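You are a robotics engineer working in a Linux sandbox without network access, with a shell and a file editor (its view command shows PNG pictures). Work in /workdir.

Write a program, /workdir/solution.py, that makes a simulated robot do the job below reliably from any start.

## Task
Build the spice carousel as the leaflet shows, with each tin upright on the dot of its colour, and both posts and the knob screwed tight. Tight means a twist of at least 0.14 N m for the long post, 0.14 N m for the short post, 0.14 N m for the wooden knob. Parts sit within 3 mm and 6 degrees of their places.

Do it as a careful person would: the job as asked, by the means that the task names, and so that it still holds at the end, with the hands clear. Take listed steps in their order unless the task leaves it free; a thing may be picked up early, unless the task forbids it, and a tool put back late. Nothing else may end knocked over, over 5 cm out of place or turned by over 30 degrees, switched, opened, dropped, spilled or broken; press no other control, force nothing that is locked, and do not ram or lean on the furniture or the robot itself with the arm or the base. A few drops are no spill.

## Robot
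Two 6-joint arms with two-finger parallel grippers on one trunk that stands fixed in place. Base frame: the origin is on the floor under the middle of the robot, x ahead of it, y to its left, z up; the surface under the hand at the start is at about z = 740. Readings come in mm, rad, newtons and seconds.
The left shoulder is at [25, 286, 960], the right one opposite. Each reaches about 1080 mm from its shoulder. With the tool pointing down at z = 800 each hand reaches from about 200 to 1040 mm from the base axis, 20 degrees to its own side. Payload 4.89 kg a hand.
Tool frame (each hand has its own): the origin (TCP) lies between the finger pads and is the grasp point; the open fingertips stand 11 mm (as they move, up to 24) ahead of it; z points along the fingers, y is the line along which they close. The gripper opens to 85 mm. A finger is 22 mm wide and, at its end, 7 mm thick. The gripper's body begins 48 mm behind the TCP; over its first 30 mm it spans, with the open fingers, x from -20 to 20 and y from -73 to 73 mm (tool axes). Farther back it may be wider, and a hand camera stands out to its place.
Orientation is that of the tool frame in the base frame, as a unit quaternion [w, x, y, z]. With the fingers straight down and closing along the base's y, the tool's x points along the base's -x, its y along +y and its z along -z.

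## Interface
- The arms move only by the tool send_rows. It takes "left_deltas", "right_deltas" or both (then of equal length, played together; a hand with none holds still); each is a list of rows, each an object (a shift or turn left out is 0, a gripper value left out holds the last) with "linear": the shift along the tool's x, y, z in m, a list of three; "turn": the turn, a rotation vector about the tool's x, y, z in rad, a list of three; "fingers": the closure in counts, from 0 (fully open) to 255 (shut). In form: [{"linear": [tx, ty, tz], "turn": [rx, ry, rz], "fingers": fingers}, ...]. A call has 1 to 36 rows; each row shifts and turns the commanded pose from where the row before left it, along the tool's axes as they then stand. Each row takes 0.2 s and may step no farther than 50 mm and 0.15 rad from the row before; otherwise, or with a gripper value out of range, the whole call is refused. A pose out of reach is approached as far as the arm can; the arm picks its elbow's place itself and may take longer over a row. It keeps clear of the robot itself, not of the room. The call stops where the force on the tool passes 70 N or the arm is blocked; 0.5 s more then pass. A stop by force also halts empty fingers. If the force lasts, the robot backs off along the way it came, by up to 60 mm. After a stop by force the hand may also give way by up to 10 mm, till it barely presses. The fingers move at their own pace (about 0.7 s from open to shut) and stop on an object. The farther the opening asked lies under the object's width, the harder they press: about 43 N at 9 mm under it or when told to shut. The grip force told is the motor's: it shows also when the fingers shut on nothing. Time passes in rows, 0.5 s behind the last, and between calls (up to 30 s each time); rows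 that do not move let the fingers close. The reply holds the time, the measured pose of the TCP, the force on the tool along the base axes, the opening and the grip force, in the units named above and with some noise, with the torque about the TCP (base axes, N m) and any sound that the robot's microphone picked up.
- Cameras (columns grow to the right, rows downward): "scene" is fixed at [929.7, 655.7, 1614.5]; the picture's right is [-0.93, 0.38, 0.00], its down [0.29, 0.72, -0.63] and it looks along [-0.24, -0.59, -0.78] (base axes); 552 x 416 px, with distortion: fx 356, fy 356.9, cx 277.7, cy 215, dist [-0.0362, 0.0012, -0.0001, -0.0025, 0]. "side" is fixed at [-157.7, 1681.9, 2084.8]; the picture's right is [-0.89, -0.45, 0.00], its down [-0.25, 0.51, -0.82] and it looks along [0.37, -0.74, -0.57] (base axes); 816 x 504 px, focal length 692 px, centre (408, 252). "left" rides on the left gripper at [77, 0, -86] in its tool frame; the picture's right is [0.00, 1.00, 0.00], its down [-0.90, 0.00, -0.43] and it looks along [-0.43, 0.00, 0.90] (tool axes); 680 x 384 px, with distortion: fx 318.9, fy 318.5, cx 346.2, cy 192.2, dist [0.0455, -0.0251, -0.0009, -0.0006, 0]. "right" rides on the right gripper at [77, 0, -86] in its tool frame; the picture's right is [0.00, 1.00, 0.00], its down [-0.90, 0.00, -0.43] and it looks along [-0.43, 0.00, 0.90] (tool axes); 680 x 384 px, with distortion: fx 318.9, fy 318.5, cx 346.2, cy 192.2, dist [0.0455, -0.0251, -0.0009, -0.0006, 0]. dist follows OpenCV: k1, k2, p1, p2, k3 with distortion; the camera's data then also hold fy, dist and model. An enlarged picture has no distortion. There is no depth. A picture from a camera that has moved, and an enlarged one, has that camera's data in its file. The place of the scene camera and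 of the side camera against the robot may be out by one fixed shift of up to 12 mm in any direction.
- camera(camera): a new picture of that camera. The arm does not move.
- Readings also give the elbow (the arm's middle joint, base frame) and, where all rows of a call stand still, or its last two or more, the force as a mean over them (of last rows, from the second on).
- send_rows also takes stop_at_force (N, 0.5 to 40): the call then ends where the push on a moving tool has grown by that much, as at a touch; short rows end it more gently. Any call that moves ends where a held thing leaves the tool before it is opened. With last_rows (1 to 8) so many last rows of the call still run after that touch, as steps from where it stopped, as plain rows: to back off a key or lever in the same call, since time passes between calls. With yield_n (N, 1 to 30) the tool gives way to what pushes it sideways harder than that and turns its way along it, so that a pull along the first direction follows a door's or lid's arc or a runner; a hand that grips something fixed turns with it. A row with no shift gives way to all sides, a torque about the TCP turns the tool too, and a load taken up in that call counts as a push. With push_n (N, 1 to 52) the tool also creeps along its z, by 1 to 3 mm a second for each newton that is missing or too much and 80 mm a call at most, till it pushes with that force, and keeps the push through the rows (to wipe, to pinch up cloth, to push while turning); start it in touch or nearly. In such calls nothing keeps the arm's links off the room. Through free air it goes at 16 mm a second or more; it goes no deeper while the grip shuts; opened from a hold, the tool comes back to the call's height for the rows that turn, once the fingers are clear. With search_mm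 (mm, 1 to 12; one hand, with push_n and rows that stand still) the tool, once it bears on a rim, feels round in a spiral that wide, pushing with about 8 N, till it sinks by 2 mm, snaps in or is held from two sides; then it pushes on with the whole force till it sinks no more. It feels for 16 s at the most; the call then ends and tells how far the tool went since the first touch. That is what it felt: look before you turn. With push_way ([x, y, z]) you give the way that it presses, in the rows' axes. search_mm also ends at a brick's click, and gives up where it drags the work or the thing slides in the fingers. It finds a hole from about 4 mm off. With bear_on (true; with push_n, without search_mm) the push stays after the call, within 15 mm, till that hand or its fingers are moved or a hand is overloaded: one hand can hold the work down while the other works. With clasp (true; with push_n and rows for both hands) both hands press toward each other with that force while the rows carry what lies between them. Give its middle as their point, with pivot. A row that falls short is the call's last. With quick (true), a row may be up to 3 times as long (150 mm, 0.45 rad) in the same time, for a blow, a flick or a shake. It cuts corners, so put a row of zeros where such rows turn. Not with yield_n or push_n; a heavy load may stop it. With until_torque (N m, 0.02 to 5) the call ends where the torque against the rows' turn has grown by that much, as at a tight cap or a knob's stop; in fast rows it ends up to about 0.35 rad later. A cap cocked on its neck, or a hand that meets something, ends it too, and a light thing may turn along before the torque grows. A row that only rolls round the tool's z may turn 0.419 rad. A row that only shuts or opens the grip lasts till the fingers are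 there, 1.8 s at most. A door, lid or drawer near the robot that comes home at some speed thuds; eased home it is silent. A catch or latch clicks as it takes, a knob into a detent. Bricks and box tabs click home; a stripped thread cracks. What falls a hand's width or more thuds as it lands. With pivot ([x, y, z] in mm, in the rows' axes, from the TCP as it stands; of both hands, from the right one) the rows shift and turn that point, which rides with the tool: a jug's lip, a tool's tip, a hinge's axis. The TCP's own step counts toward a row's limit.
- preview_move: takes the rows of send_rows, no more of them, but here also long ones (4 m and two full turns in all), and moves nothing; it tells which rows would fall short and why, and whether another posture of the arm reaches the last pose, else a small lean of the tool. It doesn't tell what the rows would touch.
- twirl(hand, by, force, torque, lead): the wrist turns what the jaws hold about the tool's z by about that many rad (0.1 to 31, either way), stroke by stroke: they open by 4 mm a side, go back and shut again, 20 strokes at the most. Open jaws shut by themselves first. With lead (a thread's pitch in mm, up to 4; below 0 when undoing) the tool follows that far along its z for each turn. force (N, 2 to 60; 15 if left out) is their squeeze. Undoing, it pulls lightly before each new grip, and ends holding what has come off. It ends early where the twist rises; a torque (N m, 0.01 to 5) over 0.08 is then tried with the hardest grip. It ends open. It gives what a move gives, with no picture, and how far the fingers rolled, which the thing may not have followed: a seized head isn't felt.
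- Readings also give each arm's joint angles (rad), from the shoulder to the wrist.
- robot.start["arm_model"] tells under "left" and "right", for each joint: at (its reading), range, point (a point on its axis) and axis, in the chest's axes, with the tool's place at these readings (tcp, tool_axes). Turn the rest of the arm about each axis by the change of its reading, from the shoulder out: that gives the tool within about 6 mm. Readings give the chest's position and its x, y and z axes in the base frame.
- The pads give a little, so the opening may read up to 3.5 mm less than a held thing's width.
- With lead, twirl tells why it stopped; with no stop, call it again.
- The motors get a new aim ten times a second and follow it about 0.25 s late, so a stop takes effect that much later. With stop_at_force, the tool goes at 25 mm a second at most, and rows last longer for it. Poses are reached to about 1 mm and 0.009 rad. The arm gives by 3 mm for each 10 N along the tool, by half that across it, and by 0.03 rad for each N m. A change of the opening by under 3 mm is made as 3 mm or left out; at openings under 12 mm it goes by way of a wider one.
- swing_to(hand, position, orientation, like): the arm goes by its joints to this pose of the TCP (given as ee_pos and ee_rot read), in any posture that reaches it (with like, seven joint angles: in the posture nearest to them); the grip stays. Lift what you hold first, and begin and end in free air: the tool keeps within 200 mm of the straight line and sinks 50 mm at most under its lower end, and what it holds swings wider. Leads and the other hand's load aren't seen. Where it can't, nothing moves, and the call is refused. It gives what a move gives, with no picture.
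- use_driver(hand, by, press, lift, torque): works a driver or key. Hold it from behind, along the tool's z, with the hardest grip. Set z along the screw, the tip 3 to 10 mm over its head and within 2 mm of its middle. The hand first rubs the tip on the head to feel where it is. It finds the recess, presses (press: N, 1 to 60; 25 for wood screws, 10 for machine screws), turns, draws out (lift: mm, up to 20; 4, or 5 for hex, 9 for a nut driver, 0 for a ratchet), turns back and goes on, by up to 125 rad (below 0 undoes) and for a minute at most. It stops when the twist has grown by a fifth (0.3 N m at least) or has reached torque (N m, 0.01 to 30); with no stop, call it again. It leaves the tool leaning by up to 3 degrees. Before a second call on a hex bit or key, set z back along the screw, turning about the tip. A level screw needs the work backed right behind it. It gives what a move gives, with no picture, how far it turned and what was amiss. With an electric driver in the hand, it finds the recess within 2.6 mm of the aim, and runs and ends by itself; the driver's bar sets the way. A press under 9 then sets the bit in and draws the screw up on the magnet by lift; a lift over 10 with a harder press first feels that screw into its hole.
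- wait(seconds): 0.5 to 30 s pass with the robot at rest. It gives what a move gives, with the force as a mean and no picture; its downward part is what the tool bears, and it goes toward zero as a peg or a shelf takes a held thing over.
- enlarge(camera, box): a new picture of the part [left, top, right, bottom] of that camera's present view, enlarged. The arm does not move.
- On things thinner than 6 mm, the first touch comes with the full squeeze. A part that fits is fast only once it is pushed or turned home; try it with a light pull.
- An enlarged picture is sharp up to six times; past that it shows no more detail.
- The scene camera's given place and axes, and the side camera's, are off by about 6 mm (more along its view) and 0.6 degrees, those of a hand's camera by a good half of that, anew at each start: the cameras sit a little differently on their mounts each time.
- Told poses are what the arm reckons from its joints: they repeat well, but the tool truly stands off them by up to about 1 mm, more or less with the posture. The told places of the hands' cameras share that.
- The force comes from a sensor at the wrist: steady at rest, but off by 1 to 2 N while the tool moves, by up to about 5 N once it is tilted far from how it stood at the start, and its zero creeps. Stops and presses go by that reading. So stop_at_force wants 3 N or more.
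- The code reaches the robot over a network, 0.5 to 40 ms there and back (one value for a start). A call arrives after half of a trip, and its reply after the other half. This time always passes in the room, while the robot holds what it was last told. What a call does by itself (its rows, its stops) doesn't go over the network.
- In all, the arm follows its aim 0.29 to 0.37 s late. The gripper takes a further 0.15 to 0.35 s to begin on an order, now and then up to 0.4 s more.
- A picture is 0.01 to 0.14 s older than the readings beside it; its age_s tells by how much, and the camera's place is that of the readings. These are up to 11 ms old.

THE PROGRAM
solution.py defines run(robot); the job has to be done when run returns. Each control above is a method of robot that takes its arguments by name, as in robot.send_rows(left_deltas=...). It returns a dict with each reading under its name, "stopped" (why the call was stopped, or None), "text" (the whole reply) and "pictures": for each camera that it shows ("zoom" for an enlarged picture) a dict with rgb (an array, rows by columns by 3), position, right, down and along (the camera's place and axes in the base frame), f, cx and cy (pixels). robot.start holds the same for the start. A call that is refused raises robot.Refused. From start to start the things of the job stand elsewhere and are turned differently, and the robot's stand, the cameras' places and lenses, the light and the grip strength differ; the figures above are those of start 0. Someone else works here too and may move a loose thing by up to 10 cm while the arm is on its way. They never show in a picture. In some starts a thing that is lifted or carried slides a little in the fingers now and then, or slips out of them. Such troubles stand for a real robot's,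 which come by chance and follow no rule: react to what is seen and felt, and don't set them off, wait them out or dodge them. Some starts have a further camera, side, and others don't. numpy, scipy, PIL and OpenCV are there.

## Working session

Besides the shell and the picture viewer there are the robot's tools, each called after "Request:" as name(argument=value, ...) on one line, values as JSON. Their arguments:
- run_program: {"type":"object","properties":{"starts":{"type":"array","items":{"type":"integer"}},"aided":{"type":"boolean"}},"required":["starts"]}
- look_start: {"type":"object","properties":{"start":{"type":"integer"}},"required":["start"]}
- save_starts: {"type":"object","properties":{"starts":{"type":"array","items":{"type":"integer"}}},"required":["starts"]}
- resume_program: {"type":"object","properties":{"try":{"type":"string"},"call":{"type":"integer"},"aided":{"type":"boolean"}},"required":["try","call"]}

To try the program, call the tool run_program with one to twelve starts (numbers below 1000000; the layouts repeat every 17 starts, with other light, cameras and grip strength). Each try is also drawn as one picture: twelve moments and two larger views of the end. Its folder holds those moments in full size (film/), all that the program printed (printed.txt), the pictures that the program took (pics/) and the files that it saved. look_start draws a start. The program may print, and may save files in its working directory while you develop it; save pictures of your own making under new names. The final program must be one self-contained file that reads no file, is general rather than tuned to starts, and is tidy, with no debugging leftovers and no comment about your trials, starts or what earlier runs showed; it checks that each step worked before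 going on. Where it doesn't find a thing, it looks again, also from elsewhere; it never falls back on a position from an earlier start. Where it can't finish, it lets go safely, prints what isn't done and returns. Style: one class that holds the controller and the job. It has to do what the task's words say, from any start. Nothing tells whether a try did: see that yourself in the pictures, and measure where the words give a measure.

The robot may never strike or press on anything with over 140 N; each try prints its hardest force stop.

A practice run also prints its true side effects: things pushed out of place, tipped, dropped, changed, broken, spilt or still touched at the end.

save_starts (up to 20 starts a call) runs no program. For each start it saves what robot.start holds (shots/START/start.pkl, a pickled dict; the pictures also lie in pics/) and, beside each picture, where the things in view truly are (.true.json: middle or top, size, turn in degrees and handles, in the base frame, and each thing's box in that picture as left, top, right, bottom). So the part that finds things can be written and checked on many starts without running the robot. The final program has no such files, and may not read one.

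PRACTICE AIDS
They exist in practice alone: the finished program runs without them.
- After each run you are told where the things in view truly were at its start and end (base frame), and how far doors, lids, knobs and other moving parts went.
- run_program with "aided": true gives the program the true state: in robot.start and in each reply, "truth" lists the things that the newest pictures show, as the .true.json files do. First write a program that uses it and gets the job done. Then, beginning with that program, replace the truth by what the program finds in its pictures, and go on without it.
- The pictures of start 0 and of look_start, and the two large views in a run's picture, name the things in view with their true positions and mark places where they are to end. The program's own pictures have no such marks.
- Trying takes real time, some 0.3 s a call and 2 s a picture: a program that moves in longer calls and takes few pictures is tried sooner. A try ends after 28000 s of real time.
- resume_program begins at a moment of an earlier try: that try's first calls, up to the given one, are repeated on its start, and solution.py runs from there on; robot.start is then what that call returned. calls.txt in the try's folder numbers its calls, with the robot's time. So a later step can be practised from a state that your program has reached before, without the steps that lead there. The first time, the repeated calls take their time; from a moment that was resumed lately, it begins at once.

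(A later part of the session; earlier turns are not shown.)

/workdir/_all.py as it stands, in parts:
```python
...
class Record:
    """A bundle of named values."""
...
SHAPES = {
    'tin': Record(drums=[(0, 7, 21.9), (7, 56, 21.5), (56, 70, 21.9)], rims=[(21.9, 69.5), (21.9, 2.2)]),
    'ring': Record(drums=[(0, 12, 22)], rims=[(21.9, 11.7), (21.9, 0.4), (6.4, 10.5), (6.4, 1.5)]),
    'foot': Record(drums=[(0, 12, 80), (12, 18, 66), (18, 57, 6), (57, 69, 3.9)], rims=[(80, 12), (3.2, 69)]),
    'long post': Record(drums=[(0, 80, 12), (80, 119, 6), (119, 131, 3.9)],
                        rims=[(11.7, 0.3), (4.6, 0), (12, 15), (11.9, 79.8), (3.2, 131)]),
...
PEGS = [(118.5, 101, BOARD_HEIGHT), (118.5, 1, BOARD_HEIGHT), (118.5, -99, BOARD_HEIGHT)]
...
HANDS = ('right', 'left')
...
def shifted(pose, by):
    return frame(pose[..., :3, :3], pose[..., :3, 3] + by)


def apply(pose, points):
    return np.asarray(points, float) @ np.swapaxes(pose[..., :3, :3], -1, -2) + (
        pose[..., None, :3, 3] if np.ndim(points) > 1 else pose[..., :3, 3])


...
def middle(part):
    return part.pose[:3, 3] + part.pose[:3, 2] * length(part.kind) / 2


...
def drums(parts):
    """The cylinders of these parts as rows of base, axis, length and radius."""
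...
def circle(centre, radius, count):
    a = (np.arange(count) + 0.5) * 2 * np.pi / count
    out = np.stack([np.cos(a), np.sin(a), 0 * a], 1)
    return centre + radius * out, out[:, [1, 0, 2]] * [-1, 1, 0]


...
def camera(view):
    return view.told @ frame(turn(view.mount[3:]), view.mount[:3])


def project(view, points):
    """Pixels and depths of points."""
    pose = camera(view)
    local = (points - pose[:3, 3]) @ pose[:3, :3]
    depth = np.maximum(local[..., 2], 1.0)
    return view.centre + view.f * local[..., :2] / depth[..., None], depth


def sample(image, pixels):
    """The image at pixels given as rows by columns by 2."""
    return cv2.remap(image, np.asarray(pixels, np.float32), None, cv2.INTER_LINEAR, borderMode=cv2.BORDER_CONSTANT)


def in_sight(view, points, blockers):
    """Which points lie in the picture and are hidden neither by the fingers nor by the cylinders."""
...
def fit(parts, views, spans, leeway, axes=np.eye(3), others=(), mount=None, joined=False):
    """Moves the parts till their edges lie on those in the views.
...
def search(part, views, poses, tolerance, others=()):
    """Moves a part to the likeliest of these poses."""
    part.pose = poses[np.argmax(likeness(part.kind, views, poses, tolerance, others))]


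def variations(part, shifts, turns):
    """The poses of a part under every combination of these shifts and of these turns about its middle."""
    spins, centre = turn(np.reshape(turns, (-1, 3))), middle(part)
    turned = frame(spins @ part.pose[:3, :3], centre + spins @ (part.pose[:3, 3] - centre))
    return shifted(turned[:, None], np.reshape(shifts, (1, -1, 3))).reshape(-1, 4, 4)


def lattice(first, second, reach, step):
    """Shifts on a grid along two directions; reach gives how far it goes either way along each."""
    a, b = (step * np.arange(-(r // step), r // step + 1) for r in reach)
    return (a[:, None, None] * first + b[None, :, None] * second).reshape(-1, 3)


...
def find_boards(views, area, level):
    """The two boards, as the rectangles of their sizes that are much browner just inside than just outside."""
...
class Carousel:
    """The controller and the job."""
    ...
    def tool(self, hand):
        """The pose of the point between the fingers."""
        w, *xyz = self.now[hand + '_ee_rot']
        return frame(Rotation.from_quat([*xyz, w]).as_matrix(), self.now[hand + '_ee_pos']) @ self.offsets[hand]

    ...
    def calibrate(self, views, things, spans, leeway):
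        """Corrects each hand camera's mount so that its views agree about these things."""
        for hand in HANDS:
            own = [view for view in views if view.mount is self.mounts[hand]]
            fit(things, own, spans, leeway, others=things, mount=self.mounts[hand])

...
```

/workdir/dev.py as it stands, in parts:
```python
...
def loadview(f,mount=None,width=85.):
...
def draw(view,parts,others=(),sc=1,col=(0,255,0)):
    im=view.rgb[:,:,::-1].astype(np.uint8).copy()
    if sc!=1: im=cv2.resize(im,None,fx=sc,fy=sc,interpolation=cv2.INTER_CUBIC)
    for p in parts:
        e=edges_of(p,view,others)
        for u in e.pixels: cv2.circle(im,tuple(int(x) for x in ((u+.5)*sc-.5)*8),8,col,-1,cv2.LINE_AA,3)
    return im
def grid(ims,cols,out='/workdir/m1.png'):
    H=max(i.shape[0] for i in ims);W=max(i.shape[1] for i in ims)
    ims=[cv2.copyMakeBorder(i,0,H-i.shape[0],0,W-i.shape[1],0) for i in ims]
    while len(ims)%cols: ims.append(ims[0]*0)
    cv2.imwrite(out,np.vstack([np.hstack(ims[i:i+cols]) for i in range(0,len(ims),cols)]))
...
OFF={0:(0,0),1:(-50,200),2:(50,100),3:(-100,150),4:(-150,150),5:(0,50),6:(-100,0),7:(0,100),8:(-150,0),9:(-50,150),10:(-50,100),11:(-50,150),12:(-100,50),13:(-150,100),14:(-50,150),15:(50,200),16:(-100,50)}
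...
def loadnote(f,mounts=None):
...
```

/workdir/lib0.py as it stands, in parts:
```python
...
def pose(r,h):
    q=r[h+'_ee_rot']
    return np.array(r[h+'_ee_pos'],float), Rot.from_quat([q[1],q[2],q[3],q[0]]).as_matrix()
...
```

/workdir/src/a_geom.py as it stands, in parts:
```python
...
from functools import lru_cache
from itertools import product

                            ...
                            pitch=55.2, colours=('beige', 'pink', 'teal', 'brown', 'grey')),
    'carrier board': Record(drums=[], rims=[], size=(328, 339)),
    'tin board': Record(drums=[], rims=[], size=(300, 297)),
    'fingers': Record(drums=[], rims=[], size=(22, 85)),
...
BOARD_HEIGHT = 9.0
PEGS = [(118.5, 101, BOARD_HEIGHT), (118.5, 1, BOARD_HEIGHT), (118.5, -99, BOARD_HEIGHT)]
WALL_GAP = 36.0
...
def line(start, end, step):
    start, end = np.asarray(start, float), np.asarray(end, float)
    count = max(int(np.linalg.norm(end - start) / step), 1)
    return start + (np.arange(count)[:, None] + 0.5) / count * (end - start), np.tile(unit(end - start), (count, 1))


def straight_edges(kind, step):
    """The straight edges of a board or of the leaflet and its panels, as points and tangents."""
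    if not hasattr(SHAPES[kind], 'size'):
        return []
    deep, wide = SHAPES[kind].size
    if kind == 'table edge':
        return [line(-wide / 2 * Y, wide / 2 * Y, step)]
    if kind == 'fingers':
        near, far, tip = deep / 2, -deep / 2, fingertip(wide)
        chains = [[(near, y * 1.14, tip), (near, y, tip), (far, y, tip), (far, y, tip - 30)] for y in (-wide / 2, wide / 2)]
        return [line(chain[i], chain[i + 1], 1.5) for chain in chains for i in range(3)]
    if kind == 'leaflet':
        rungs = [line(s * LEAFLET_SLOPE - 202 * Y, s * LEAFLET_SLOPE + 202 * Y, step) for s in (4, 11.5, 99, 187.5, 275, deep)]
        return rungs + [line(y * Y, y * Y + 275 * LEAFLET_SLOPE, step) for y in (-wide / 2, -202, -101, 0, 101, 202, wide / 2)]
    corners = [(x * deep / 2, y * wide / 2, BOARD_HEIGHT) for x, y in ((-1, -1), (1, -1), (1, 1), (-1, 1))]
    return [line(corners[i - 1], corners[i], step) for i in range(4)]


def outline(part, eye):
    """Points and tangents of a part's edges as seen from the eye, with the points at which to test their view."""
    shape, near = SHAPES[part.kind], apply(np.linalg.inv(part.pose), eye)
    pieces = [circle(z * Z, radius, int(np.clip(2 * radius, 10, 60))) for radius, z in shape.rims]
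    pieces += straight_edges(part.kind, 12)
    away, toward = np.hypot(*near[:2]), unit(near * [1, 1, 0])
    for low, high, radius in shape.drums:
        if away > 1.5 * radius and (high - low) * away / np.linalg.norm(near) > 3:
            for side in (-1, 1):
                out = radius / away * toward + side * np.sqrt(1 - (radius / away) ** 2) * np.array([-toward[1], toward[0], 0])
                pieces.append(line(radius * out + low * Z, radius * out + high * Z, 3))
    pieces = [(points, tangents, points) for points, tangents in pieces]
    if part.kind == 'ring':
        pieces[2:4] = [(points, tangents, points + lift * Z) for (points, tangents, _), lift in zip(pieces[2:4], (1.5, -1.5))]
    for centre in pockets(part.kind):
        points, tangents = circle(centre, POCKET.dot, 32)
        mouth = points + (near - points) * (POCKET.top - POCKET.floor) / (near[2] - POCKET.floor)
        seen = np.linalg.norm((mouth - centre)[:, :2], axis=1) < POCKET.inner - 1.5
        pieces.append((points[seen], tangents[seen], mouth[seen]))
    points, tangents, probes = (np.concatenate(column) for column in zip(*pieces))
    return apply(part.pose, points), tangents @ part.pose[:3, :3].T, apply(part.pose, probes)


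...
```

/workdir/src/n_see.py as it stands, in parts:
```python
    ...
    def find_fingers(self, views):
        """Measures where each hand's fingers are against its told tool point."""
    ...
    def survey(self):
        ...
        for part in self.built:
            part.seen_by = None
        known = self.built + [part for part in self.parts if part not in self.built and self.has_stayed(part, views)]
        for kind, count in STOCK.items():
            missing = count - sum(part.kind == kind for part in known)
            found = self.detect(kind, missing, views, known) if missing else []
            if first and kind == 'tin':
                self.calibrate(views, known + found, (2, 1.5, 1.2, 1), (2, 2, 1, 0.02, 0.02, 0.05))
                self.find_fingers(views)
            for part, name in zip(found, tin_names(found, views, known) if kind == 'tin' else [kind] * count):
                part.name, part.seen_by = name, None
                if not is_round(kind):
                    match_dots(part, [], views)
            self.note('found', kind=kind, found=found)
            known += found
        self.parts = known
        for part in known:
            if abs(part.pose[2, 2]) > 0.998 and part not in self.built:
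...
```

```bash
cd /workdir && grep -n -B12 -m1 "met something" runs/022_start123/log.txt | cut -c1-220; ls runs/022_start123 | tail -40 | tr '\n' ' '; tail -30 runs/022_start123/calls.txt | cut -c1-200
```

```text
138-[447 1078s] plan small carrier right (-15, 18, -2) direct cost 10.6 open 36 room 2.9
139-[450 1084s]  hover 0.85 [ 0.2 -0.   0. ] 0.0deg
140-[455 1093s]  closed w 29.5 grip 32 F [-0.6, -0.2, 0.0]
141-[458 1102s]  load [-0.2 -0.2  0.3] 0.1deg s0.77 | [-0.2 -0.2  0.3] 0.1deg s0.77 |
142-[459 1102s]  mate large carrier [-1.63  2.61 -0.22] yaw -0.2 score 0.71 at [625.85 163.76 770.76]
143-[465 1117s]  insert [ 0.02 -0.33 -0.29] F [0.0, -0.5, 0.3] T [0.04, 0.01, -0.02] w 29.5 stopped in row 15 (right hand): the force on the tool changed by as much as was asked; the
144-[472 1133s]  verify small carrier moved [ 0.2  0.5 -0.5] 0.3deg off seat [-0.11 -0.94  0.22] tilt 0.3 score 0.71
145-[472 1133s] saved 12
146-[472 1133s] plan short post right (-60, 45, 0) [ 825.35 -206.77  740.01] cost 17.7 open 30 room 4.9
147-[478 1151s]  inspect short post [-0.  -2.5  0.4] 1.4deg score 0.57 at [ 720.14 -146.27  761.02] az 0.008
148-[478 1151s] plan short post right (-45, 45, 3) [ 825.35 -206.77  740.01] cost 16.4 open 30 room 4.5
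149-[481 1168s]  hover 0.55 [ 1.3 -0.4  0.1] 0.0deg
150:[482 1171s] trouble {'why': 'the fingers met something at the short post'}
n115_inspect.pkl n117_hover.pkl n119_load.pkl n120_mate.pkl n123_mate.pkl n124_verify.pkl n126_inspect.pkl n128_hover.pkl n130_load.pkl n131_mate.pkl n133_verify.pkl n135_inspect.pkl n137_hover.pkl n154_inspect.pkl n156_hover.pkl n173_inspect.pkl n175_hover.pkl n192_inspect.pkl n194_hover.pkl n211_inspect.pkl n213_hover.pkl n230_inspect.pkl n232_hover.pkl n249_inspect.pkl n251_hover.pkl pics printed.txt solution.py state_1.pkl state_10.pkl state_11.pkl state_12.pkl state_2.pkl state_3.pkl state_4.pkl state_5.pkl state_6.pkl state_7.pkl state_8.pkl state_9.pkl 766 1960.6 s enlarge
767 1965.0 s send_rows
768 1965.0 s enlarge
769 1969.5 s send_rows
770 1969.6 s enlarge
771 1974.7 s send_rows
772 1974.7 s enlarge
773 1977.2 s send_rows
774 1977.3 s enlarge
775 1980.2 s send_rows
776 1980.2 s enlarge
777 1983.6 s send_rows
778 1983.6 s enlarge
779 2002.3 s send_rows
780 2003.8 s send_rows
781 2017.8 s send_rows
782 2017.8 s enlarge
783 2017.8 s enlarge
784 2023.6 s send_rows
785 2023.6 s enlarge
786 2023.7 s enlarge
787 2036.2 s send_rows
788 2039.7 s send_rows
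789 2039.7 s enlarge
790 2043.0 s send_rows
791 2047.5 s send_rows
792 2052.0 s send_rows
793 2056.5 s send_rows
794 2058.6 s send_rows
795 2060.1 s send_rows
```

```bash
cd /workdir && export OMP_NUM_THREADS=1 OPENBLAS_NUM_THREADS=1; cat > t19.py <<'E'
from dev import *
import sys
d=sys.argv[1]; ims=[]
for f in sys.argv[2:]:
    n=loadnote(glob.glob(f'runs/{d}/n{f}_*.pkl')[0])
    p=getattr(n,'best',None) or n.part
    for v in getattr(n,'near',None) or n.views:
        ims.append(draw(v,[Record(kind=n.part.kind,pose=p.pose)],[q for q in n.parts if np.linalg.norm(middle(q)-middle(n.part))>3]))
    print(f,n.what,middle(p),p.pose[:3,2])
grid(ims,2)
E
python t19.py 022_start123 135 137 156; grep -E "hover|inspect short" runs/022_start123/log.txt | tail -14
```

```text
135 inspect [ 720.14 -146.27  761.02] [ 0.93 -0.37  0.01]
137 hover [ 720.14 -146.27  761.02] [ 0.93 -0.37  0.01]
156 hover [ 720.15 -146.17  761.1 ] [ 0.93 -0.38  0.  ]
[478 1151s]  inspect short post [-0.  -2.5  0.4] 1.4deg score 0.57 at [ 720.14 -146.27  761.02] az 0.008
[481 1168s]  hover 0.55 [ 1.3 -0.4  0.1] 0.0deg
[529 1299s]  inspect short post [-0.8 -0.1  1.3] 1.7deg score 0.58 at [ 720.15 -146.17  761.1 ] az 0.005
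[532 1316s]  hover 0.58 [ 0.9 -0.6  0.1] 0.0deg
[581 1444s]  inspect short post [ 0.9 -0.2 -0.5] 3.0deg score 0.56 at [ 720.06 -146.11  761.34] az 0.001
[584 1460s]  hover 0.55 [ 1.3 -0.4  0.1] 0.0deg
[632 1590s]  inspect short post [ 0.4 -0.2  0.9] 3.3deg score 0.58 at [ 720.05 -146.33  761.62] az 0.002
[635 1606s]  hover 0.55 [ 1.5 -0.2  0.1] 0.0deg
[683 1737s]  inspect short post [-1.  -0.4  1.7] 1.8deg score 0.58 at [ 719.99 -146.28  761.21] az 0.004
[686 1754s]  hover 0.56 [ 1.4 -0.3  0.1] 0.0deg
[735 1881s]  inspect short post [ 0.4 -0.7  0.4] 3.5deg score 0.58 at [ 720.09 -146.39  761.47] az -0.002
[738 1896s]  hover 0.58 [ 1.3 -0.3  0.1] 0.0deg
[786 2024s]  inspect short post [ 0.4 -0.2  1. ] 2.6deg score 0.56 at [ 720.09 -146.31  761.63] az -0.001
[789 2040s]  hover 0.53 [ 1.5 -0.4  0.1] 0.0deg
```

View /workdir/m1.png

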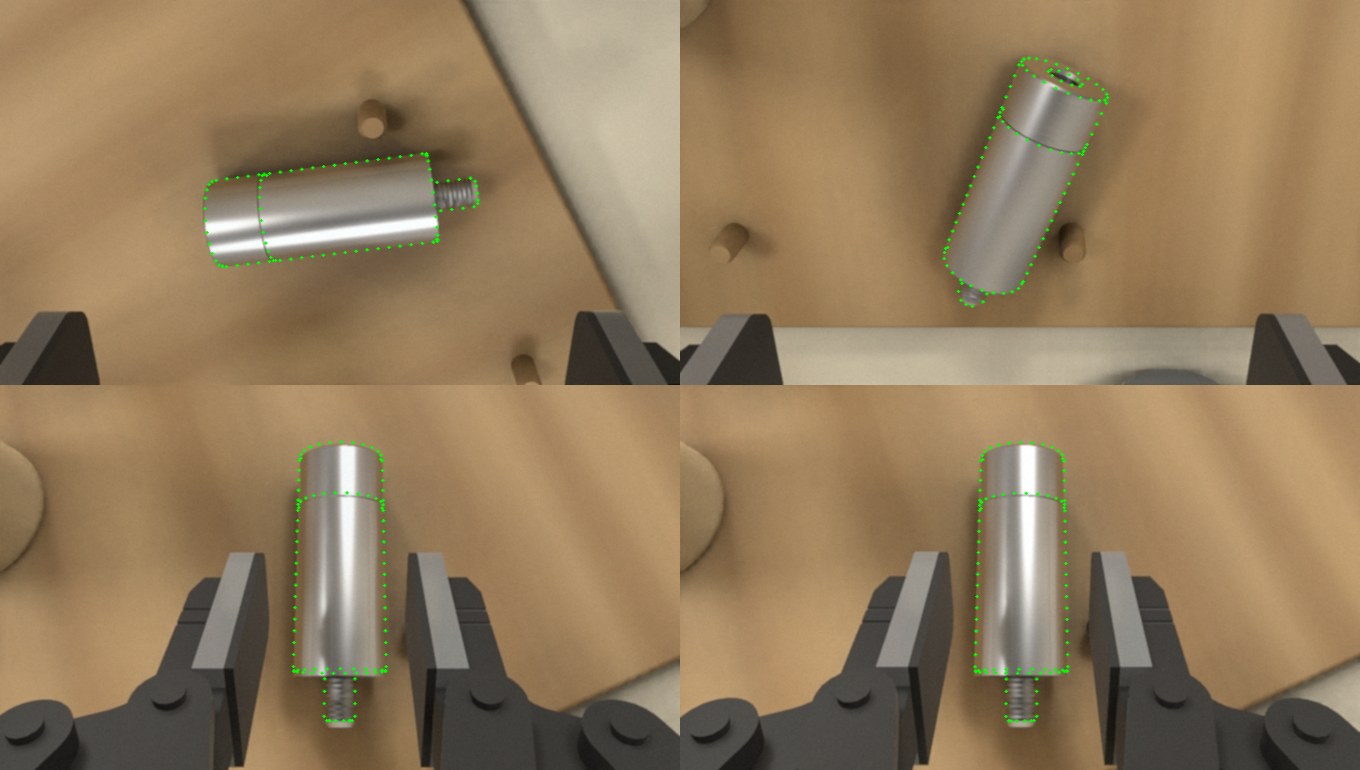

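```bash
cd /workdir && export OMP_NUM_THREADS=1 OPENBLAS_NUM_THREADS=1; cat > t20.py <<'E'
from dev import *
n=loadnote('runs/022_start123/n135_inspect.pkl')
b=[f for f in n.fixtures if f.kind=='tin board'][0]
print(b.pose, apply(b.pose,PEGS))
ims=[]
for v in n.near+n.whole:
    im=draw(v,[b])
    for at in apply(b.pose,PEGS):
        for z in (0,13):
            for u in project(v,circle(at+z*Z,3.5,16)[0])[0]: cv2.circle(im,tuple(int(x*8) for x in u),6,(0,0,255),-1,cv2.LINE_AA,3)
    ims.append(im)
grid(ims,2)
E
python t20.py
```

```text
[[   1.      0.     -0.    622.88]
 [  -0.      1.      0.   -120.6 ]
 [   0.     -0.      1.    739.99]
 [   0.      0.      0.      1.  ]] [[ 741.59  -19.84  748.99]
 [ 741.38 -119.84  748.99]
 [ 741.18 -219.84  748.99]]
```

View /workdir/m1.png

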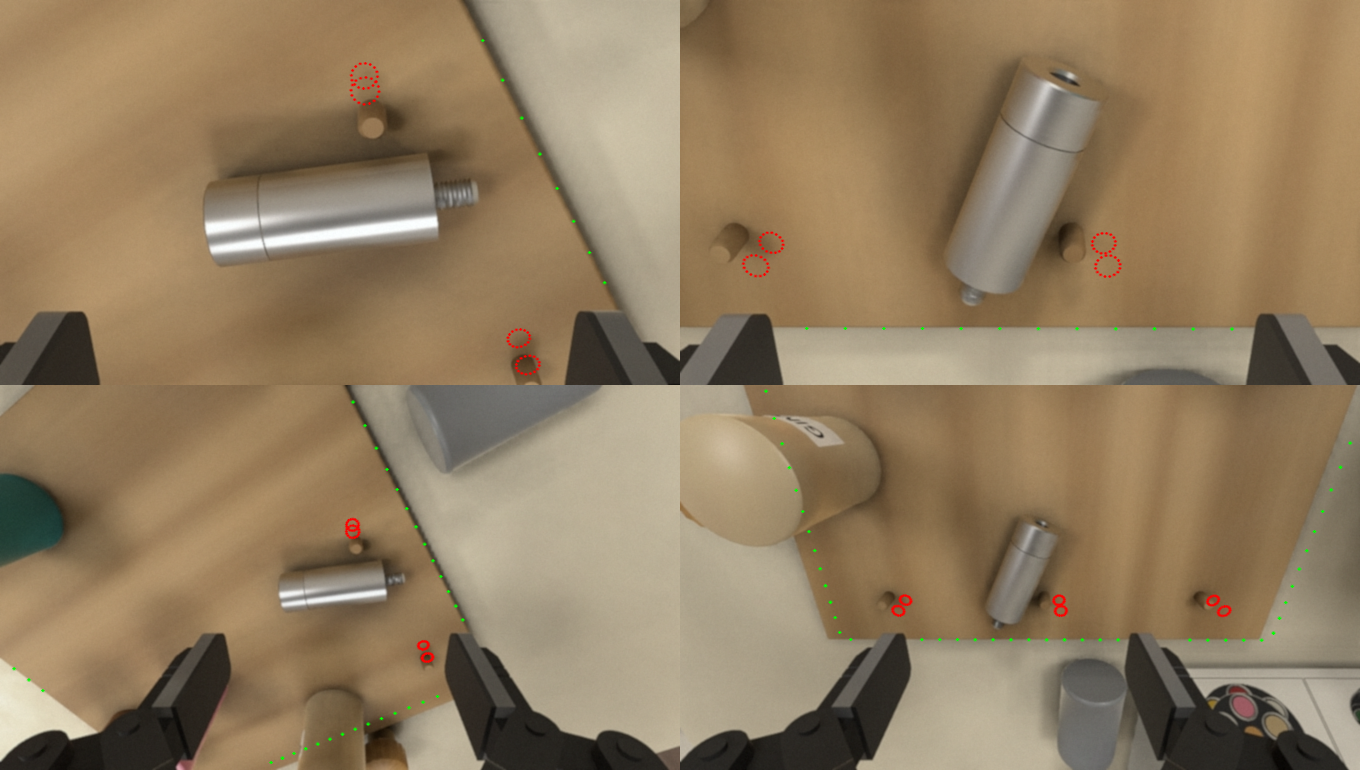

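```bash
cd /workdir && export OMP_NUM_THREADS=1 OPENBLAS_NUM_THREADS=1; cat > t21.py <<'E'
from dev import *
for d in sorted(glob.glob('runs/0[12]*')):
    fs=sorted(glob.glob(d+'/n*.pkl'))
    if not fs: continue
    n=pickle.load(open(fs[0],'rb'))
    if 'fixtures' not in n: continue
    s=int(d.split('start')[1]); o=np.array(OFF[s%17]); F=n['fixtures']
    print(d[5:],s%17,*[(f['pose'][:2,3]-o).round(1) for f in F[:3]],[round(np.degrees(np.arctan2(f['pose'][1,0],f['pose'][0,0])),1) for f in F[:3]])
E
python t21.py; ls runs/022_start123/pics | head -30 | tr '\n' ' '; ls sv | wc -l; ls runs/*/survey.pkl | wc -l
```

```text
011_start0 0 [766.7 321. ] [ 771.6 -275.5] [950.3   8.7] [np.float64(0.3), np.float64(-0.1), np.float64(0.3)]
012_start0 0 [766.7 321.1] [ 771.7 -275.4] [949.8   8.9] [np.float64(0.2), np.float64(-0.2), np.float64(-0.1)]
013_start0 0 [766.7 321.1] [ 771.7 -275.5] [950.3   8.3] [np.float64(0.2), np.float64(-0.1), np.float64(0.2)]
017_start0 0 [766.8 321. ] [ 771.9 -275.6] [949.9   8.5] [np.float64(0.2), np.float64(-0.2), np.float64(0.1)]
018_start0 0 [766.8 321.1] [ 772.1 -275.4] [949.2   9.3] [np.float64(0.2), np.float64(-0.1), np.float64(-0.3)]
019_start0 0 [766.8 321.1] [ 771.7 -275.2] [949.9   8.4] [np.float64(0.2), np.float64(-0.2), np.float64(0.1)]
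020_start15 15 [776.2 313.8] [ 771.7 -279.5] [949.4  10.3] [np.float64(0.1), np.float64(-0.1), np.float64(0.0)]
020_start16 16 [766.4 328.2] [ 772.  -277.3] [949.3   9.2] [np.float64(-3.1), np.float64(-0.1), np.float64(0.0)]
020_start3 3 [778.3 316.4] [ 774.  -277.4] [951.1   9. ] [np.float64(0.1), np.float64(-0.1), np.float64(0.3)]
020_start9 9 [777.1 313.8] [ 772.1 -279.2] [951.8  -1.1] [np.float64(0.0), np.float64(-0.1), np.float64(0.8)]
021_start100 15 [778.8 313.8] [ 774.5 -279.7] [951.1   8.8] [np.float64(0.1), np.float64(-0.1), np.float64(-0.0)]
021_start102 0 [766.1 322.6] [ 771.9 -272.9] [949.8  11.3] [np.float64(0.3), np.float64(-0.0), np.float64(0.1)]
021_start103 1 [777.  315.9] [ 772.1 -277.6] [952.2  -0.6] [np.float64(0.1), np.float64(-0.2), np.float64(0.4)]
021_start104 2 [760.3 328.2] [ 771.9 -279.7] [949.9   7.7] [np.float64(0.6), np.float64(-0.1), np.float64(0.2)]
021_start105 3 [777.6 316.5] [ 773.7 -277.2] [950.3  12.5] [np.float64(0.1), np.float64(-0.0), np.float64(0.1)]
021_start106 4 [776.7 314.8] [ 772.5 -278.7] [950.4   9.5] [np.float64(0.1), np.float64(-0.1), np.float64(0.4)]
022_start123 4 [777.8 317.1] [ 772.9 -270.6] [950.9  11. ] [np.float64(0.1), np.float64(-0.1), np.float64(0.1)]
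022_start124 5 [777.9 315.8] [ 773.8 -277.7] [950.  10.] [np.float64(0.2), np.float64(-0.1), np.float64(-0.1)]
022_start127 8 [777.  316.7] [ 772.6 -276.8] [950.   11.1] [np.float64(0.1), np.float64(-0.1), np.float64(0.0)]
022_start132 13 [778.1 314.8] [ 773.9 -272.9] [953.5   2.3] [np.float64(0.1), np.float64(-0.1), np.float64(-0.3)]
000_left.json 000_left.png 000_right.json 000_right.png 000_scene.json 000_scene.png 000_side.json 000_side.png 002_zoom.json 002_zoom.png 006_zoom.json 006_zoom.png 009_zoom.json 009_zoom.png 013_zoom.json 013_zoom.png 015_zoom.json 015_zoom.png 018_zoom.json 018_zoom.png 021_zoom.json 021_zoom.png 023_zoom.json 023_zoom.png 026_zoom.json 026_zoom.png 028_zoom.json 028_zoom.png 031_zoom.json 031_zoom.png 340
13
```

```bash
cd /workdir && export OMP_NUM_THREADS=1 OPENBLAS_NUM_THREADS=1; cat runs/022_start123/pics/013_zoom.json | head -c 700; echo; head -60 runs/022_start123/calls.txt | awk '{printf "%s:%s ", $1, $4}'; ls runs/*/survey.pkl; cat devruns/survey.py
```

```text
{"position": [443.8, -91.5, 1194.8], "right": [-0.421, 0.907, 0.0012], "down": [0.608, 0.2813, 0.7425], "along": [0.6731, 0.3133, -0.6699], "f": 322.6, "cx": 345.8, "cy": 192.0, "age_s": 0.037}
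1:send_rows 2:enlarge 3:send_rows 4:send_rows 5:enlarge 6:send_rows 7:enlarge 8:send_rows 9:send_rows 10:enlarge 11:send_rows 12:enlarge 13:send_rows 14:enlarge 15:send_rows 16:enlarge 17:send_rows 18:enlarge 19:send_rows 20:enlarge 21:send_rows 22:enlarge 23:send_rows 24:enlarge 25:send_rows 26:enlarge 27:send_rows 28:enlarge 29:send_rows 30:send_rows 31:enlarge 32:send_rows 33:enlarge 34:send_rows 35:enlarge 36:send_rows 37:enlarge 38:send_rows 39:enlarge 40:send_rows 41:enlarge 42:send_rows 43:enlarge 44:send_rows 45:enlarge 46:send_rows 47:enlarge 48:send_rows 49:send_rows 50:send_rows 51:enlarge 52:send_rows 53:enlarge 54:send_rows 55:enlarge 56:enlarge 57:send_rows 58:enlarge 59:enlarge 60:send_rows runs/009_start2/survey.pkl
runs/009_start4/survey.pkl
runs/010_start17/survey.pkl
runs/010_start18/survey.pkl
runs/010_start22/survey.pkl
runs/010_start23/survey.pkl
runs/010_start24/survey.pkl
runs/010_start27/survey.pkl
runs/010_start29/survey.pkl
runs/010_start30/survey.pkl
runs/010_start31/survey.pkl
runs/010_start32/survey.pkl
runs/010_start33/survey.pkl


import pickle, time
def pack(c, v):
    return dict(rgb=v.rgb.astype(np.uint8), told=v.told, f=v.f, centre=v.centre, tool=v.tool, width=v.width,
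                hand='left' if v.mount is c.mounts['left'] else 'right')
def run(robot):
    c = Carousel(robot)
    t = time.process_time()
    a = c.find_fixtures()
    print([(f.kind, f.pose[:2, 3].round().tolist(), round(np.degrees(rotvec(f.pose[:3, :3])[2]), 1)) for f in c.fixtures])
    b = c.tour()
    print(len(b), c.now['t'], time.process_time() - t)
    pickle.dump(dict(leaf=[pack(c, v) for v in a], views=[pack(c, v) for v in b], fixtures=[(f.kind, f.pose) for f in c.fixtures]), open('survey.pkl', 'wb'))
```

```bash
cd /workdir && export OMP_NUM_THREADS=1 OPENBLAS_NUM_THREADS=1; cat >> dev.py <<'E'
def runsurvey(d,mounts=None):
    """first survey of a run: (4 fixture views, tour views)"""
    mounts=mounts or {h:np.zeros(6) for h in HANDS}
    fs=sorted(glob.glob(d+'/pics/*_zoom.json')); out=[]
    for f in fs:
        j=json.load(open(f))
        if j['f']>400: break
        out.append(f[:-5])
        if len(out)==22: break
    vs=[loadview(f) for f in out]
    ys=np.array([v.tool[1,3] for v in vs[4:]]); mid=ys.mean()
    k=min(range(7,12),key=lambda k:np.sum(ys[:k]>mid)+np.sum(ys[k:]<mid)+0.1*abs(k-9))
    for v,h in zip(vs,['right','left','left','right']+['right']*k+['left']*20): v.mount=mounts[h]
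    return vs[:4],vs[4:]
E
cat > t22.py <<'E'
from dev import *
import sys
ims=[]
for d in sys.argv[1:]:
    d='runs/'+d
    n=loadnote(sorted(glob.glob(d+'/n*.pkl'))[0]); a,vs=runsurvey(d,n.mounts)
    for b in n.fixtures[:2]:
        xs=np.arange(-200,200,1.); acc=[]
        pts=apply(b.pose,np.stack(np.meshgrid(xs,xs,[9],indexing='ij'),-1).reshape(-1,3))
        for v in vs:
            rgb=sample(v.rgb/v.white*200,project(v,pts)[0].reshape(400,400,2)); seen=in_sight(v,pts,()).reshape(400,400)
            acc.append(np.where(seen[...,None],rgb,np.nan))
        im=np.nan_to_num(np.nanmedian(acc,0)).clip(0,255).astype(np.uint8)[...,::-1].copy()
        dp,w=SHAPES[b.kind].size
        for t in np.arange(-1,1,.05):
            for x,y in ((t*dp/2,w/2),(t*dp/2,-w/2),(dp/2,t*w/2),(-dp/2,t*w/2)): cv2.circle(im,(int(y+200),int(x+200)),1,(0,255,0),-1)
        ims.append(im[::-1,::-1])
grid(ims,4)
E
python t22.py 022_start123 021_start104 020_start16 021_start102 2>&1 | grep -v -i warn | tail -3
```

```text
(no output)
```

View /workdir/m1.png

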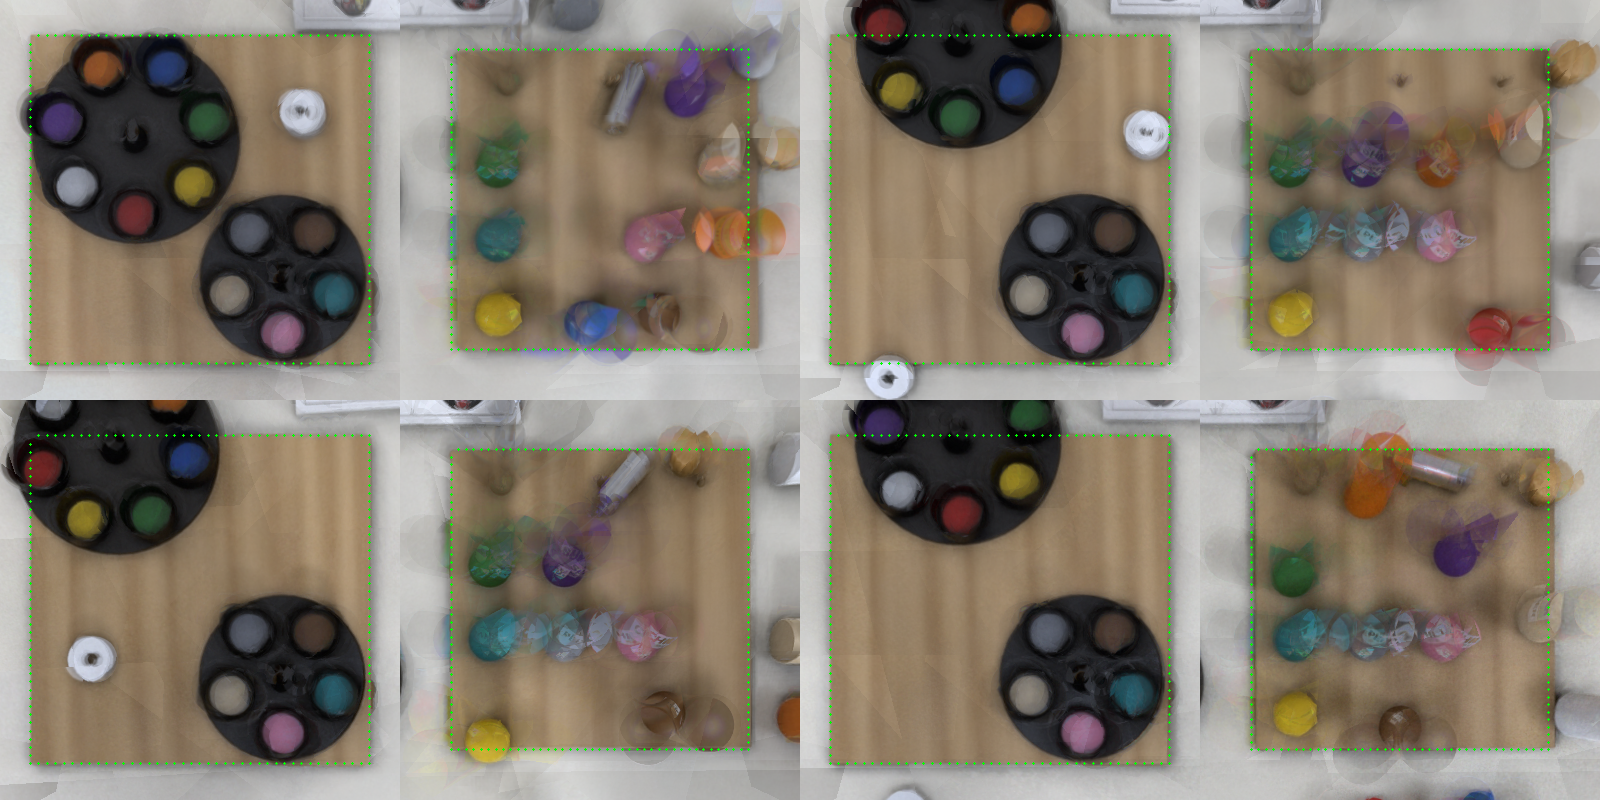

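```bash
cd /workdir && export OMP_NUM_THREADS=1 OPENBLAS_NUM_THREADS=1; cat > t23.py <<'E'
from dev import *
import sys
# per-edge offset using wood/table colour transition, silhouette model
for d in sys.argv[1:]:
    d='runs/'+d
    n=loadnote(sorted(glob.glob(d+'/n*.pkl'))[0]); a,vs=runsurvey(d,n.mounts); out=[]
    for b in n.fixtures[:2]:
        dp,w=SHAPES[b.kind].size; res=[]
        for nrm,t,h,l in ((X,Y,dp/2,w/2),(-X,Y,dp/2,w/2),(Y,X,w/2,dp/2),(-Y,X,w/2,dp/2)):
            os_=np.arange(-16,16.1,.5); ts=np.arange(-l+10,l-10,3.); got={0:[],9:[]}
            for v in vs:
                eye=apply(np.linalg.inv(b.pose),camera(v)[:3,3]); z=0 if eye@nrm>h else 9
                pts=apply(b.pose,(ts[:,None,None]*t+(h+os_)[None,:,None]*nrm+z*Z).reshape(-1,3))
                seen=in_sight(v,pts,drums(n.parts)).reshape(len(ts),-1).all(1)
                if seen.sum()<15: continue
                rgb=sample(v.rgb/v.white,project(v,pts)[0].reshape(len(ts),-1,2))[seen]
                br=np.median((rgb[...,0]-rgb[...,2])/(rgb[...,0]+rgb[...,2]+.01),0)
                lv=(br[:6].mean()+br[-6:].mean())/2
                got[z].append(os_[0]+.5*np.sum(br>lv)-.25)
            res.append([h+np.median(g) if g else np.nan for g in got.values()])
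        res=np.array(res); m=np.nanmean(res,1)
        out.append('size %.1f %.1f off %.1f %.1f %s'%(m[0]+m[1],m[2]+m[3],(m[0]-m[1])/2,(m[2]-m[3])/2,(res[:,0]-res[:,1]).round(1)))
    print(d[5:],*out,sep=' | ')
E
python t23.py 022_start123 021_start104 020_start16 021_start102 022_start132 022_start124 021_start103 2>&1 | grep -v -i warn | tail -8
```

```text
022_start123 | size 327.9 338.8 off 0.3 -0.1 [ nan -0.8  nan  0.5] | size 297.5 298.9 off 0.0 -9.3 [ nan -1.  -0.2  nan]
021_start104 | size 328.8 337.9 off 0.4 0.3 [ nan -0.5  nan -1.2] | size 298.1 298.0 off 0.7 -1.8 [ nan -0.8 -2.   nan]
020_start16 | size 327.5 337.6 off 0.0 -0.3 [ nan  0.   nan -0.2] | size 297.8 297.8 off 0.9 -1.9 [ nan -0.5 -0.5  nan]
021_start102 | size 327.8 336.6 off 0.4 0.4 [ nan -0.5  nan -2.8] | size 297.9 297.0 off 0.8 -6.2 [ nan -0.2 -3.   nan]
022_start132 | size 328.2 338.1 off 0.1 -0.3 [ nan -0.5  nan -0.8] | size 297.1 298.5 off -0.8 -8.2 [ nan -0.8 -0.5  1.5]
022_start124 | size 327.6 338.1 off -0.1 -0.6 [nan 0.2 nan 1.2] | size 297.8 298.5 off -1.1 -3.0 [ nan -0.5  0.   nan]
021_start103 | size 327.9 338.2 off 0.3 0.1 [ nan -0.8  nan -0.5] | size 297.8 297.8 off 0.9 -2.4 [ nan -0.5 -0.5  nan]
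```

```bash
cd /workdir && export OMP_NUM_THREADS=1 OPENBLAS_NUM_THREADS=1; python - <<'E'
import re
p='src/a_geom.py'; s=open(p).read()
s=s.replace('''def straight_edges(kind, step):
    """The straight edges of a board or of the leaflet and its panels, as points and tangents."""''','''def straight_edges(kind, step, eye=Z):
    """The straight edges of a thing as points and tangents; of a board, those that bound it as seen from the eye."""''')
s=s.replace('''    corners = [(x * deep / 2, y * wide / 2, BOARD_HEIGHT) for x, y in ((-1, -1), (1, -1), (1, 1), (-1, 1))]
    return [line(corners[i - 1], corners[i], step) for i in range(4)]''','''    sides = [(sign * out, run) for out, run in permutations((deep / 2 * X, wide / 2 * Y)) for sign in (1, -1)]
    sides = [(out + BOARD_HEIGHT * Z * (eye @ out < out @ out), run) for out, run in sides]
    return [line(out - run, out + run, step) for out, run in sides]''')
s=s.replace("pieces += straight_edges(part.kind, 12)","pieces += straight_edges(part.kind, 12, near)")
s=s.replace("size=(328, 339)","size=(328, 338)").replace("size=(300, 297)","size=(298, 298)")
s=s.replace("from itertools import product","from itertools import permutations, product")
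open(p,'w').write(s)
E
cat > t24.py <<'E'
from dev import *
import sys
for d in sys.argv[1:]:
    d='runs/'+d; s=int(d.split('start')[1]); o=np.array(OFF[s%17])
    c=Carousel.__new__(Carousel); c.mounts={h:np.zeros(6) for h in HANDS}; c.level=740.
    a,vs=runsurvey(d,c.mounts); views=a[:2]
    boards = find_boards(views, (200, 1250, -850, 850), 740.)
    for board in boards:
        search(board, views, variations(board, lattice(X, Y, (24, 24), 4), np.outer(np.radians([-2, 0, 2]), Z)), 3)
    p0=[(b.pose[:2,3]-o).round(1) for b in boards]
    fit(boards, views, (6, 4, 3), (9, 9, 0.1, 1e-4, 1e-4, 0.03))
    p1=[(b.pose[:2,3]-o).round(1) for b in boards]
    c.calibrate(vs, boards, (9, 6, 4, 3, 2, 2), (9, 9, 0.1, 1e-4, 1e-4, 0.03))
    n=pickle.load(open(sorted(glob.glob(d+'/n*.pkl'))[0],'rb'))
    print(d[5:],p0[1],p1[1],*[(b.pose[:2,3]-o).round(1) for b in boards],'dmount',*[((c.mounts[h]-n['mounts'][h])*[1,1,1,300,300,300]).round(1) for h in HANDS])
E
python t24.py 022_start123 021_start104 020_start16 021_start102 022_start132 022_start124 021_start103 022_start127 021_start100 2>&1 | tail -9
```

```text
022_start123 [ 774. -284.] [ 775.5 -283.4] [777.8 317.1] [ 773.2 -277.7] dmount [-0.7  0.4  1.3  0.4  0.5  0.1] [-0.  -0.2  0.7 -0.3  0.1 -0. ]
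021_start104 [ 770. -278.] [ 771.9 -280.4] [760.6 328.4] [ 772.2 -285.8] dmount [-1.2 -0.7  1.  -0.3  1.   0.2] [-0.1  1.1  1.3  0.6  0.3 -0.1]
020_start16 [ 772. -276.] [ 772.8 -277.2] [766.2 328.1] [ 773.1 -278.3] dmount [-0.8  0.1  0.1 -0.   0.5  0.5] [ 1.1  0.5 -0.2  0.1 -0.5 -0.2]
021_start102 [ 772. -282.] [ 773.1 -280.9] [766.  322.7] [ 772.1 -279.8] dmount [-1.2 -0.9  1.  -0.4  1.2  0.3] [ 0.2  0.1  0.3 -0.  -0.  -0.2]
022_start132 [ 774. -278.] [ 773.4 -278.4] [778.1 314.7] [ 774.5 -280.2] dmount [-0.8 -0.2  0.6 -0.1  0.7  0.3] [ 0.3 -0.   0.6 -0.3 -0.1 -0.1]
022_start124 [ 776. -268.] [ 778.  -268.6] [777.8 315.9] [ 774.1 -284.6] dmount [-0.6  0.   0.8  0.1  0.4  0.2] [ 0.1  1.2  0.4  0.6  0.2 -0.3]
021_start103 [ 770. -282.] [ 769.  -283.5] [777.  316.1] [ 772.7 -278.9] dmount [ 0.4 -0.   1.1 -0.1 -0.3  0.3] [ 0.3 -0.2  0.6 -0.3 -0.1 -0.1]
022_start127 [ 770. -282.] [ 768.5 -282.6] [777.  316.7] [ 773.3 -283.7] dmount [ 0.4  1.3  1.2  0.9 -0.3 -0.1] [ 0.   0.9  0.6  0.3  0.1 -0.3]
021_start100 [ 766. -282.] [ 765.5 -284.4] [779.  313.9] [ 775.  -281.2] dmount [-0.2  0.2  0.9 -0.1  0.3  0. ] [-0.1  0.4  0.6 -0.1  0.1 -0.1]
```

```bash
cd /workdir && export OMP_NUM_THREADS=1 OPENBLAS_NUM_THREADS=1; cat >> t24.py <<'E'
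    fit(boards, vs, (5,3,2), (9, 9, 0.1, 1e-4, 1e-4, 0.03)); r1=(boards[1].pose[:2,3]-o).round(1)
    for h in HANDS: c.mounts[h][:]=n['mounts'][h]
    parts=[Record(**p) for p in n['parts']]
    fit(boards, vs, (5,3,2), (9, 9, 0.1, 1e-4, 1e-4, 0.03),others=parts); r2=(boards[1].pose[:2,3]-o).round(1)
    print('     joint',r1,r2)
E
python t24.py 022_start123 021_start104 020_start16 021_start102 022_start132 022_start124 021_start103 022_start127 021_start100 2>&1 | grep joint
```

```text
     joint [ 772.6 -278.5] [ 772.6 -278.5]
     joint [ 772.2 -283.5] [ 772.3 -280.7]
     joint [ 773.1 -278.5] [ 772.9 -278.5]
     joint [ 772.4 -278.4] [ 772.4 -279. ]
     joint [ 772.9 -280.1] [ 772.8 -280.5]
     joint [ 772.5 -282.7] [ 772.5 -280. ]
     joint [ 772.9 -279.2] [ 772.6 -279.2]
     joint [ 773.2 -280.8] [ 772.7 -278.7]
     joint [ 772.9 -280.9] [ 772.5 -281. ]
```

```bash
cd /workdir && export OMP_NUM_THREADS=1 OPENBLAS_NUM_THREADS=1; python - <<'E'
p='src/a_geom.py'; s=open(p).read()
s=s.replace("PEGS = [(118.5, 101, BOARD_HEIGHT), (118.5, 1, BOARD_HEIGHT), (118.5, -99, BOARD_HEIGHT)]","PEGS = [(119, y, BOARD_HEIGHT) for y in (-100, 0, 100)]\nFLAT = (9, 9, 0.1, 1e-4, 1e-4, 0.03)")
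open(p,'w').write(s)
p='src/n_see.py'; s=open(p).read()
s=s.replace("(9, 9, 0.1, 1e-4, 1e-4, 0.03)","FLAT")
s=s.replace('''                self.find_fingers(views)
''','''                fit(self.fixtures[:2], views, (5, 3, 2), FLAT, others=known + found)
                self.find_fingers(views)
''')
open(p,'w').write(s)
E
grep -E "red" -A2 runs/022_start127/log.txt | grep -v "found" | sed -n 1,26p | cut -c1-170; ls runs/022_start127 | grep -E "n(09|1[0-4])" | tr '\n' ' '
```

```text
--
[453 1150s] plan red left (30, 55, 8) direct cost 7.4 open 62 room 19.8
[459 1166s]  inspect red [-1.6  1.6 -1.1] 1.7deg score 0.66 at [ 413.67 -251.04  761.28] az 0.011
[459 1166s] lid {'name': 'red', 'side': np.float64(1.0)}
[459 1166s] plan red left (-30, 55, 8) direct cost 7.7 open 62 room 23.9
[462 1179s]  hover 0.79 [0.1 0.  0. ] 0.0deg
[467 1190s]  closed w 32.8 grip 0 F [2.3, 0.6, -0.7]
[468 1192s] trouble {'why': 'the fingers did not close on the red tin'}
[510 1312s] plan red left (-30, 55, 8) direct cost 8.4 open 62 room 25.8
[514 1329s]  mate large carrier [-0.69  1.1   0.44] yaw 0.1 score 0.56 at [569.27  10.43 769.59]
[520 1341s]  inspect red [-2.6  1.6 -0.2] 179.5deg score 0.67 at [ 412.47 -250.98  761.88] az 0.006
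[520 1341s] lid {'name': 'red', 'side': np.float64(-1.0)}
[520 1341s] plan red left (-30, 55, 8) direct cost 7.7 open 62 room 24.7
[524 1358s]  hover 0.67 [1.4 0.4 0.2] 0.0deg
[529 1365s]  closed w 32.8 grip 0 F [2.1, 0.4, -0.4]
[530 1367s] trouble {'why': 'the fingers did not close on the red tin'}
[572 1485s] plan red left (-30, 55, 8) direct cost 8.4 open 62 room 26.5
[576 1501s]  mate large carrier [-0.37  0.73  0.39] yaw -0.0 score 0.56 at [569.61  10.55 769.48]
[582 1512s]  inspect red [-2.7  1.9 -0.5] 179.4deg score 0.66 at [ 412.44 -251.06  761.86] az 0.006
[582 1512s] lid {'name': 'red', 'side': np.float64(-1.0)}
[582 1512s] plan red left (-30, 55, 8) direct cost 7.7 open 62 room 24.7
[586 1530s]  hover 0.65 [1.3 0.7 0.2] 0.0deg
[591 1537s]  closed w 32.8 grip 0 F [2.0, 0.7, 0.2]
[592 1539s] trouble {'why': 'the fingers did not close on the red tin'}
[634 1659s] plan red right (-60, 45, 13) [ 404.78 -260.03  740.  ] cost 14.0 open 62 room 13.6
[640 1678s]  inspect red [ 0.9 -0.3  0.3] 177.7deg score 0.73 at [ 414.6  -252.72  762.26] az 0.014
n090_load.pkl n091_mate.pkl n093_mate.pkl n094_verify.pkl n096_inspect.pkl n098_hover.pkl n120_mate.pkl n121_inspect.pkl n123_hover.pkl n125_load.pkl n126_mate.pkl n128_mate.pkl n129_verify.pkl n131_inspect.pkl n134_hover.pkl 
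```

```bash
cd /workdir && export OMP_NUM_THREADS=1 OPENBLAS_NUM_THREADS=1; python t19.py 022_start127 131 134; sed -n '460,470p' runs/022_start127/calls.txt; python - <<'E'
from dev import *
n=loadnote('runs/022_start127/n134_hover.pkl'); print(n.views[0].tool); print(np.linalg.inv(shifted(n.views[0].tool,-35*Z))@n.part.pose)
E
```

```text
131 inspect [ 413.67 -251.04  761.28] [-1.    0.03  0.01]
134 hover [ 413.67 -251.04  761.28] [-1.    0.03  0.01]
460 1175.4 s send_rows
461 1179.0 s send_rows
462 1179.1 s enlarge
463 1184.9 s send_rows
464 1186.1 s send_rows
465 1187.3 s send_rows
466 1188.5 s send_rows
467 1190.5 s send_rows
468 1192.5 s send_rows
469 1197.1 s send_rows
470 1203.9 s send_rows
[[   0.78    0.25    0.58  396.57]
 [   0.32   -0.95   -0.02 -247.81]
 [   0.54    0.2    -0.81  823.75]
 [   0.      0.      0.      1.  ]]
[[-0.55 -0.34 -0.76 23.91]
 [-0.2   0.94 -0.27 11.4 ]
 [ 0.81  0.   -0.59 52.96]
 [ 0.    0.    0.    1.  ]]
```

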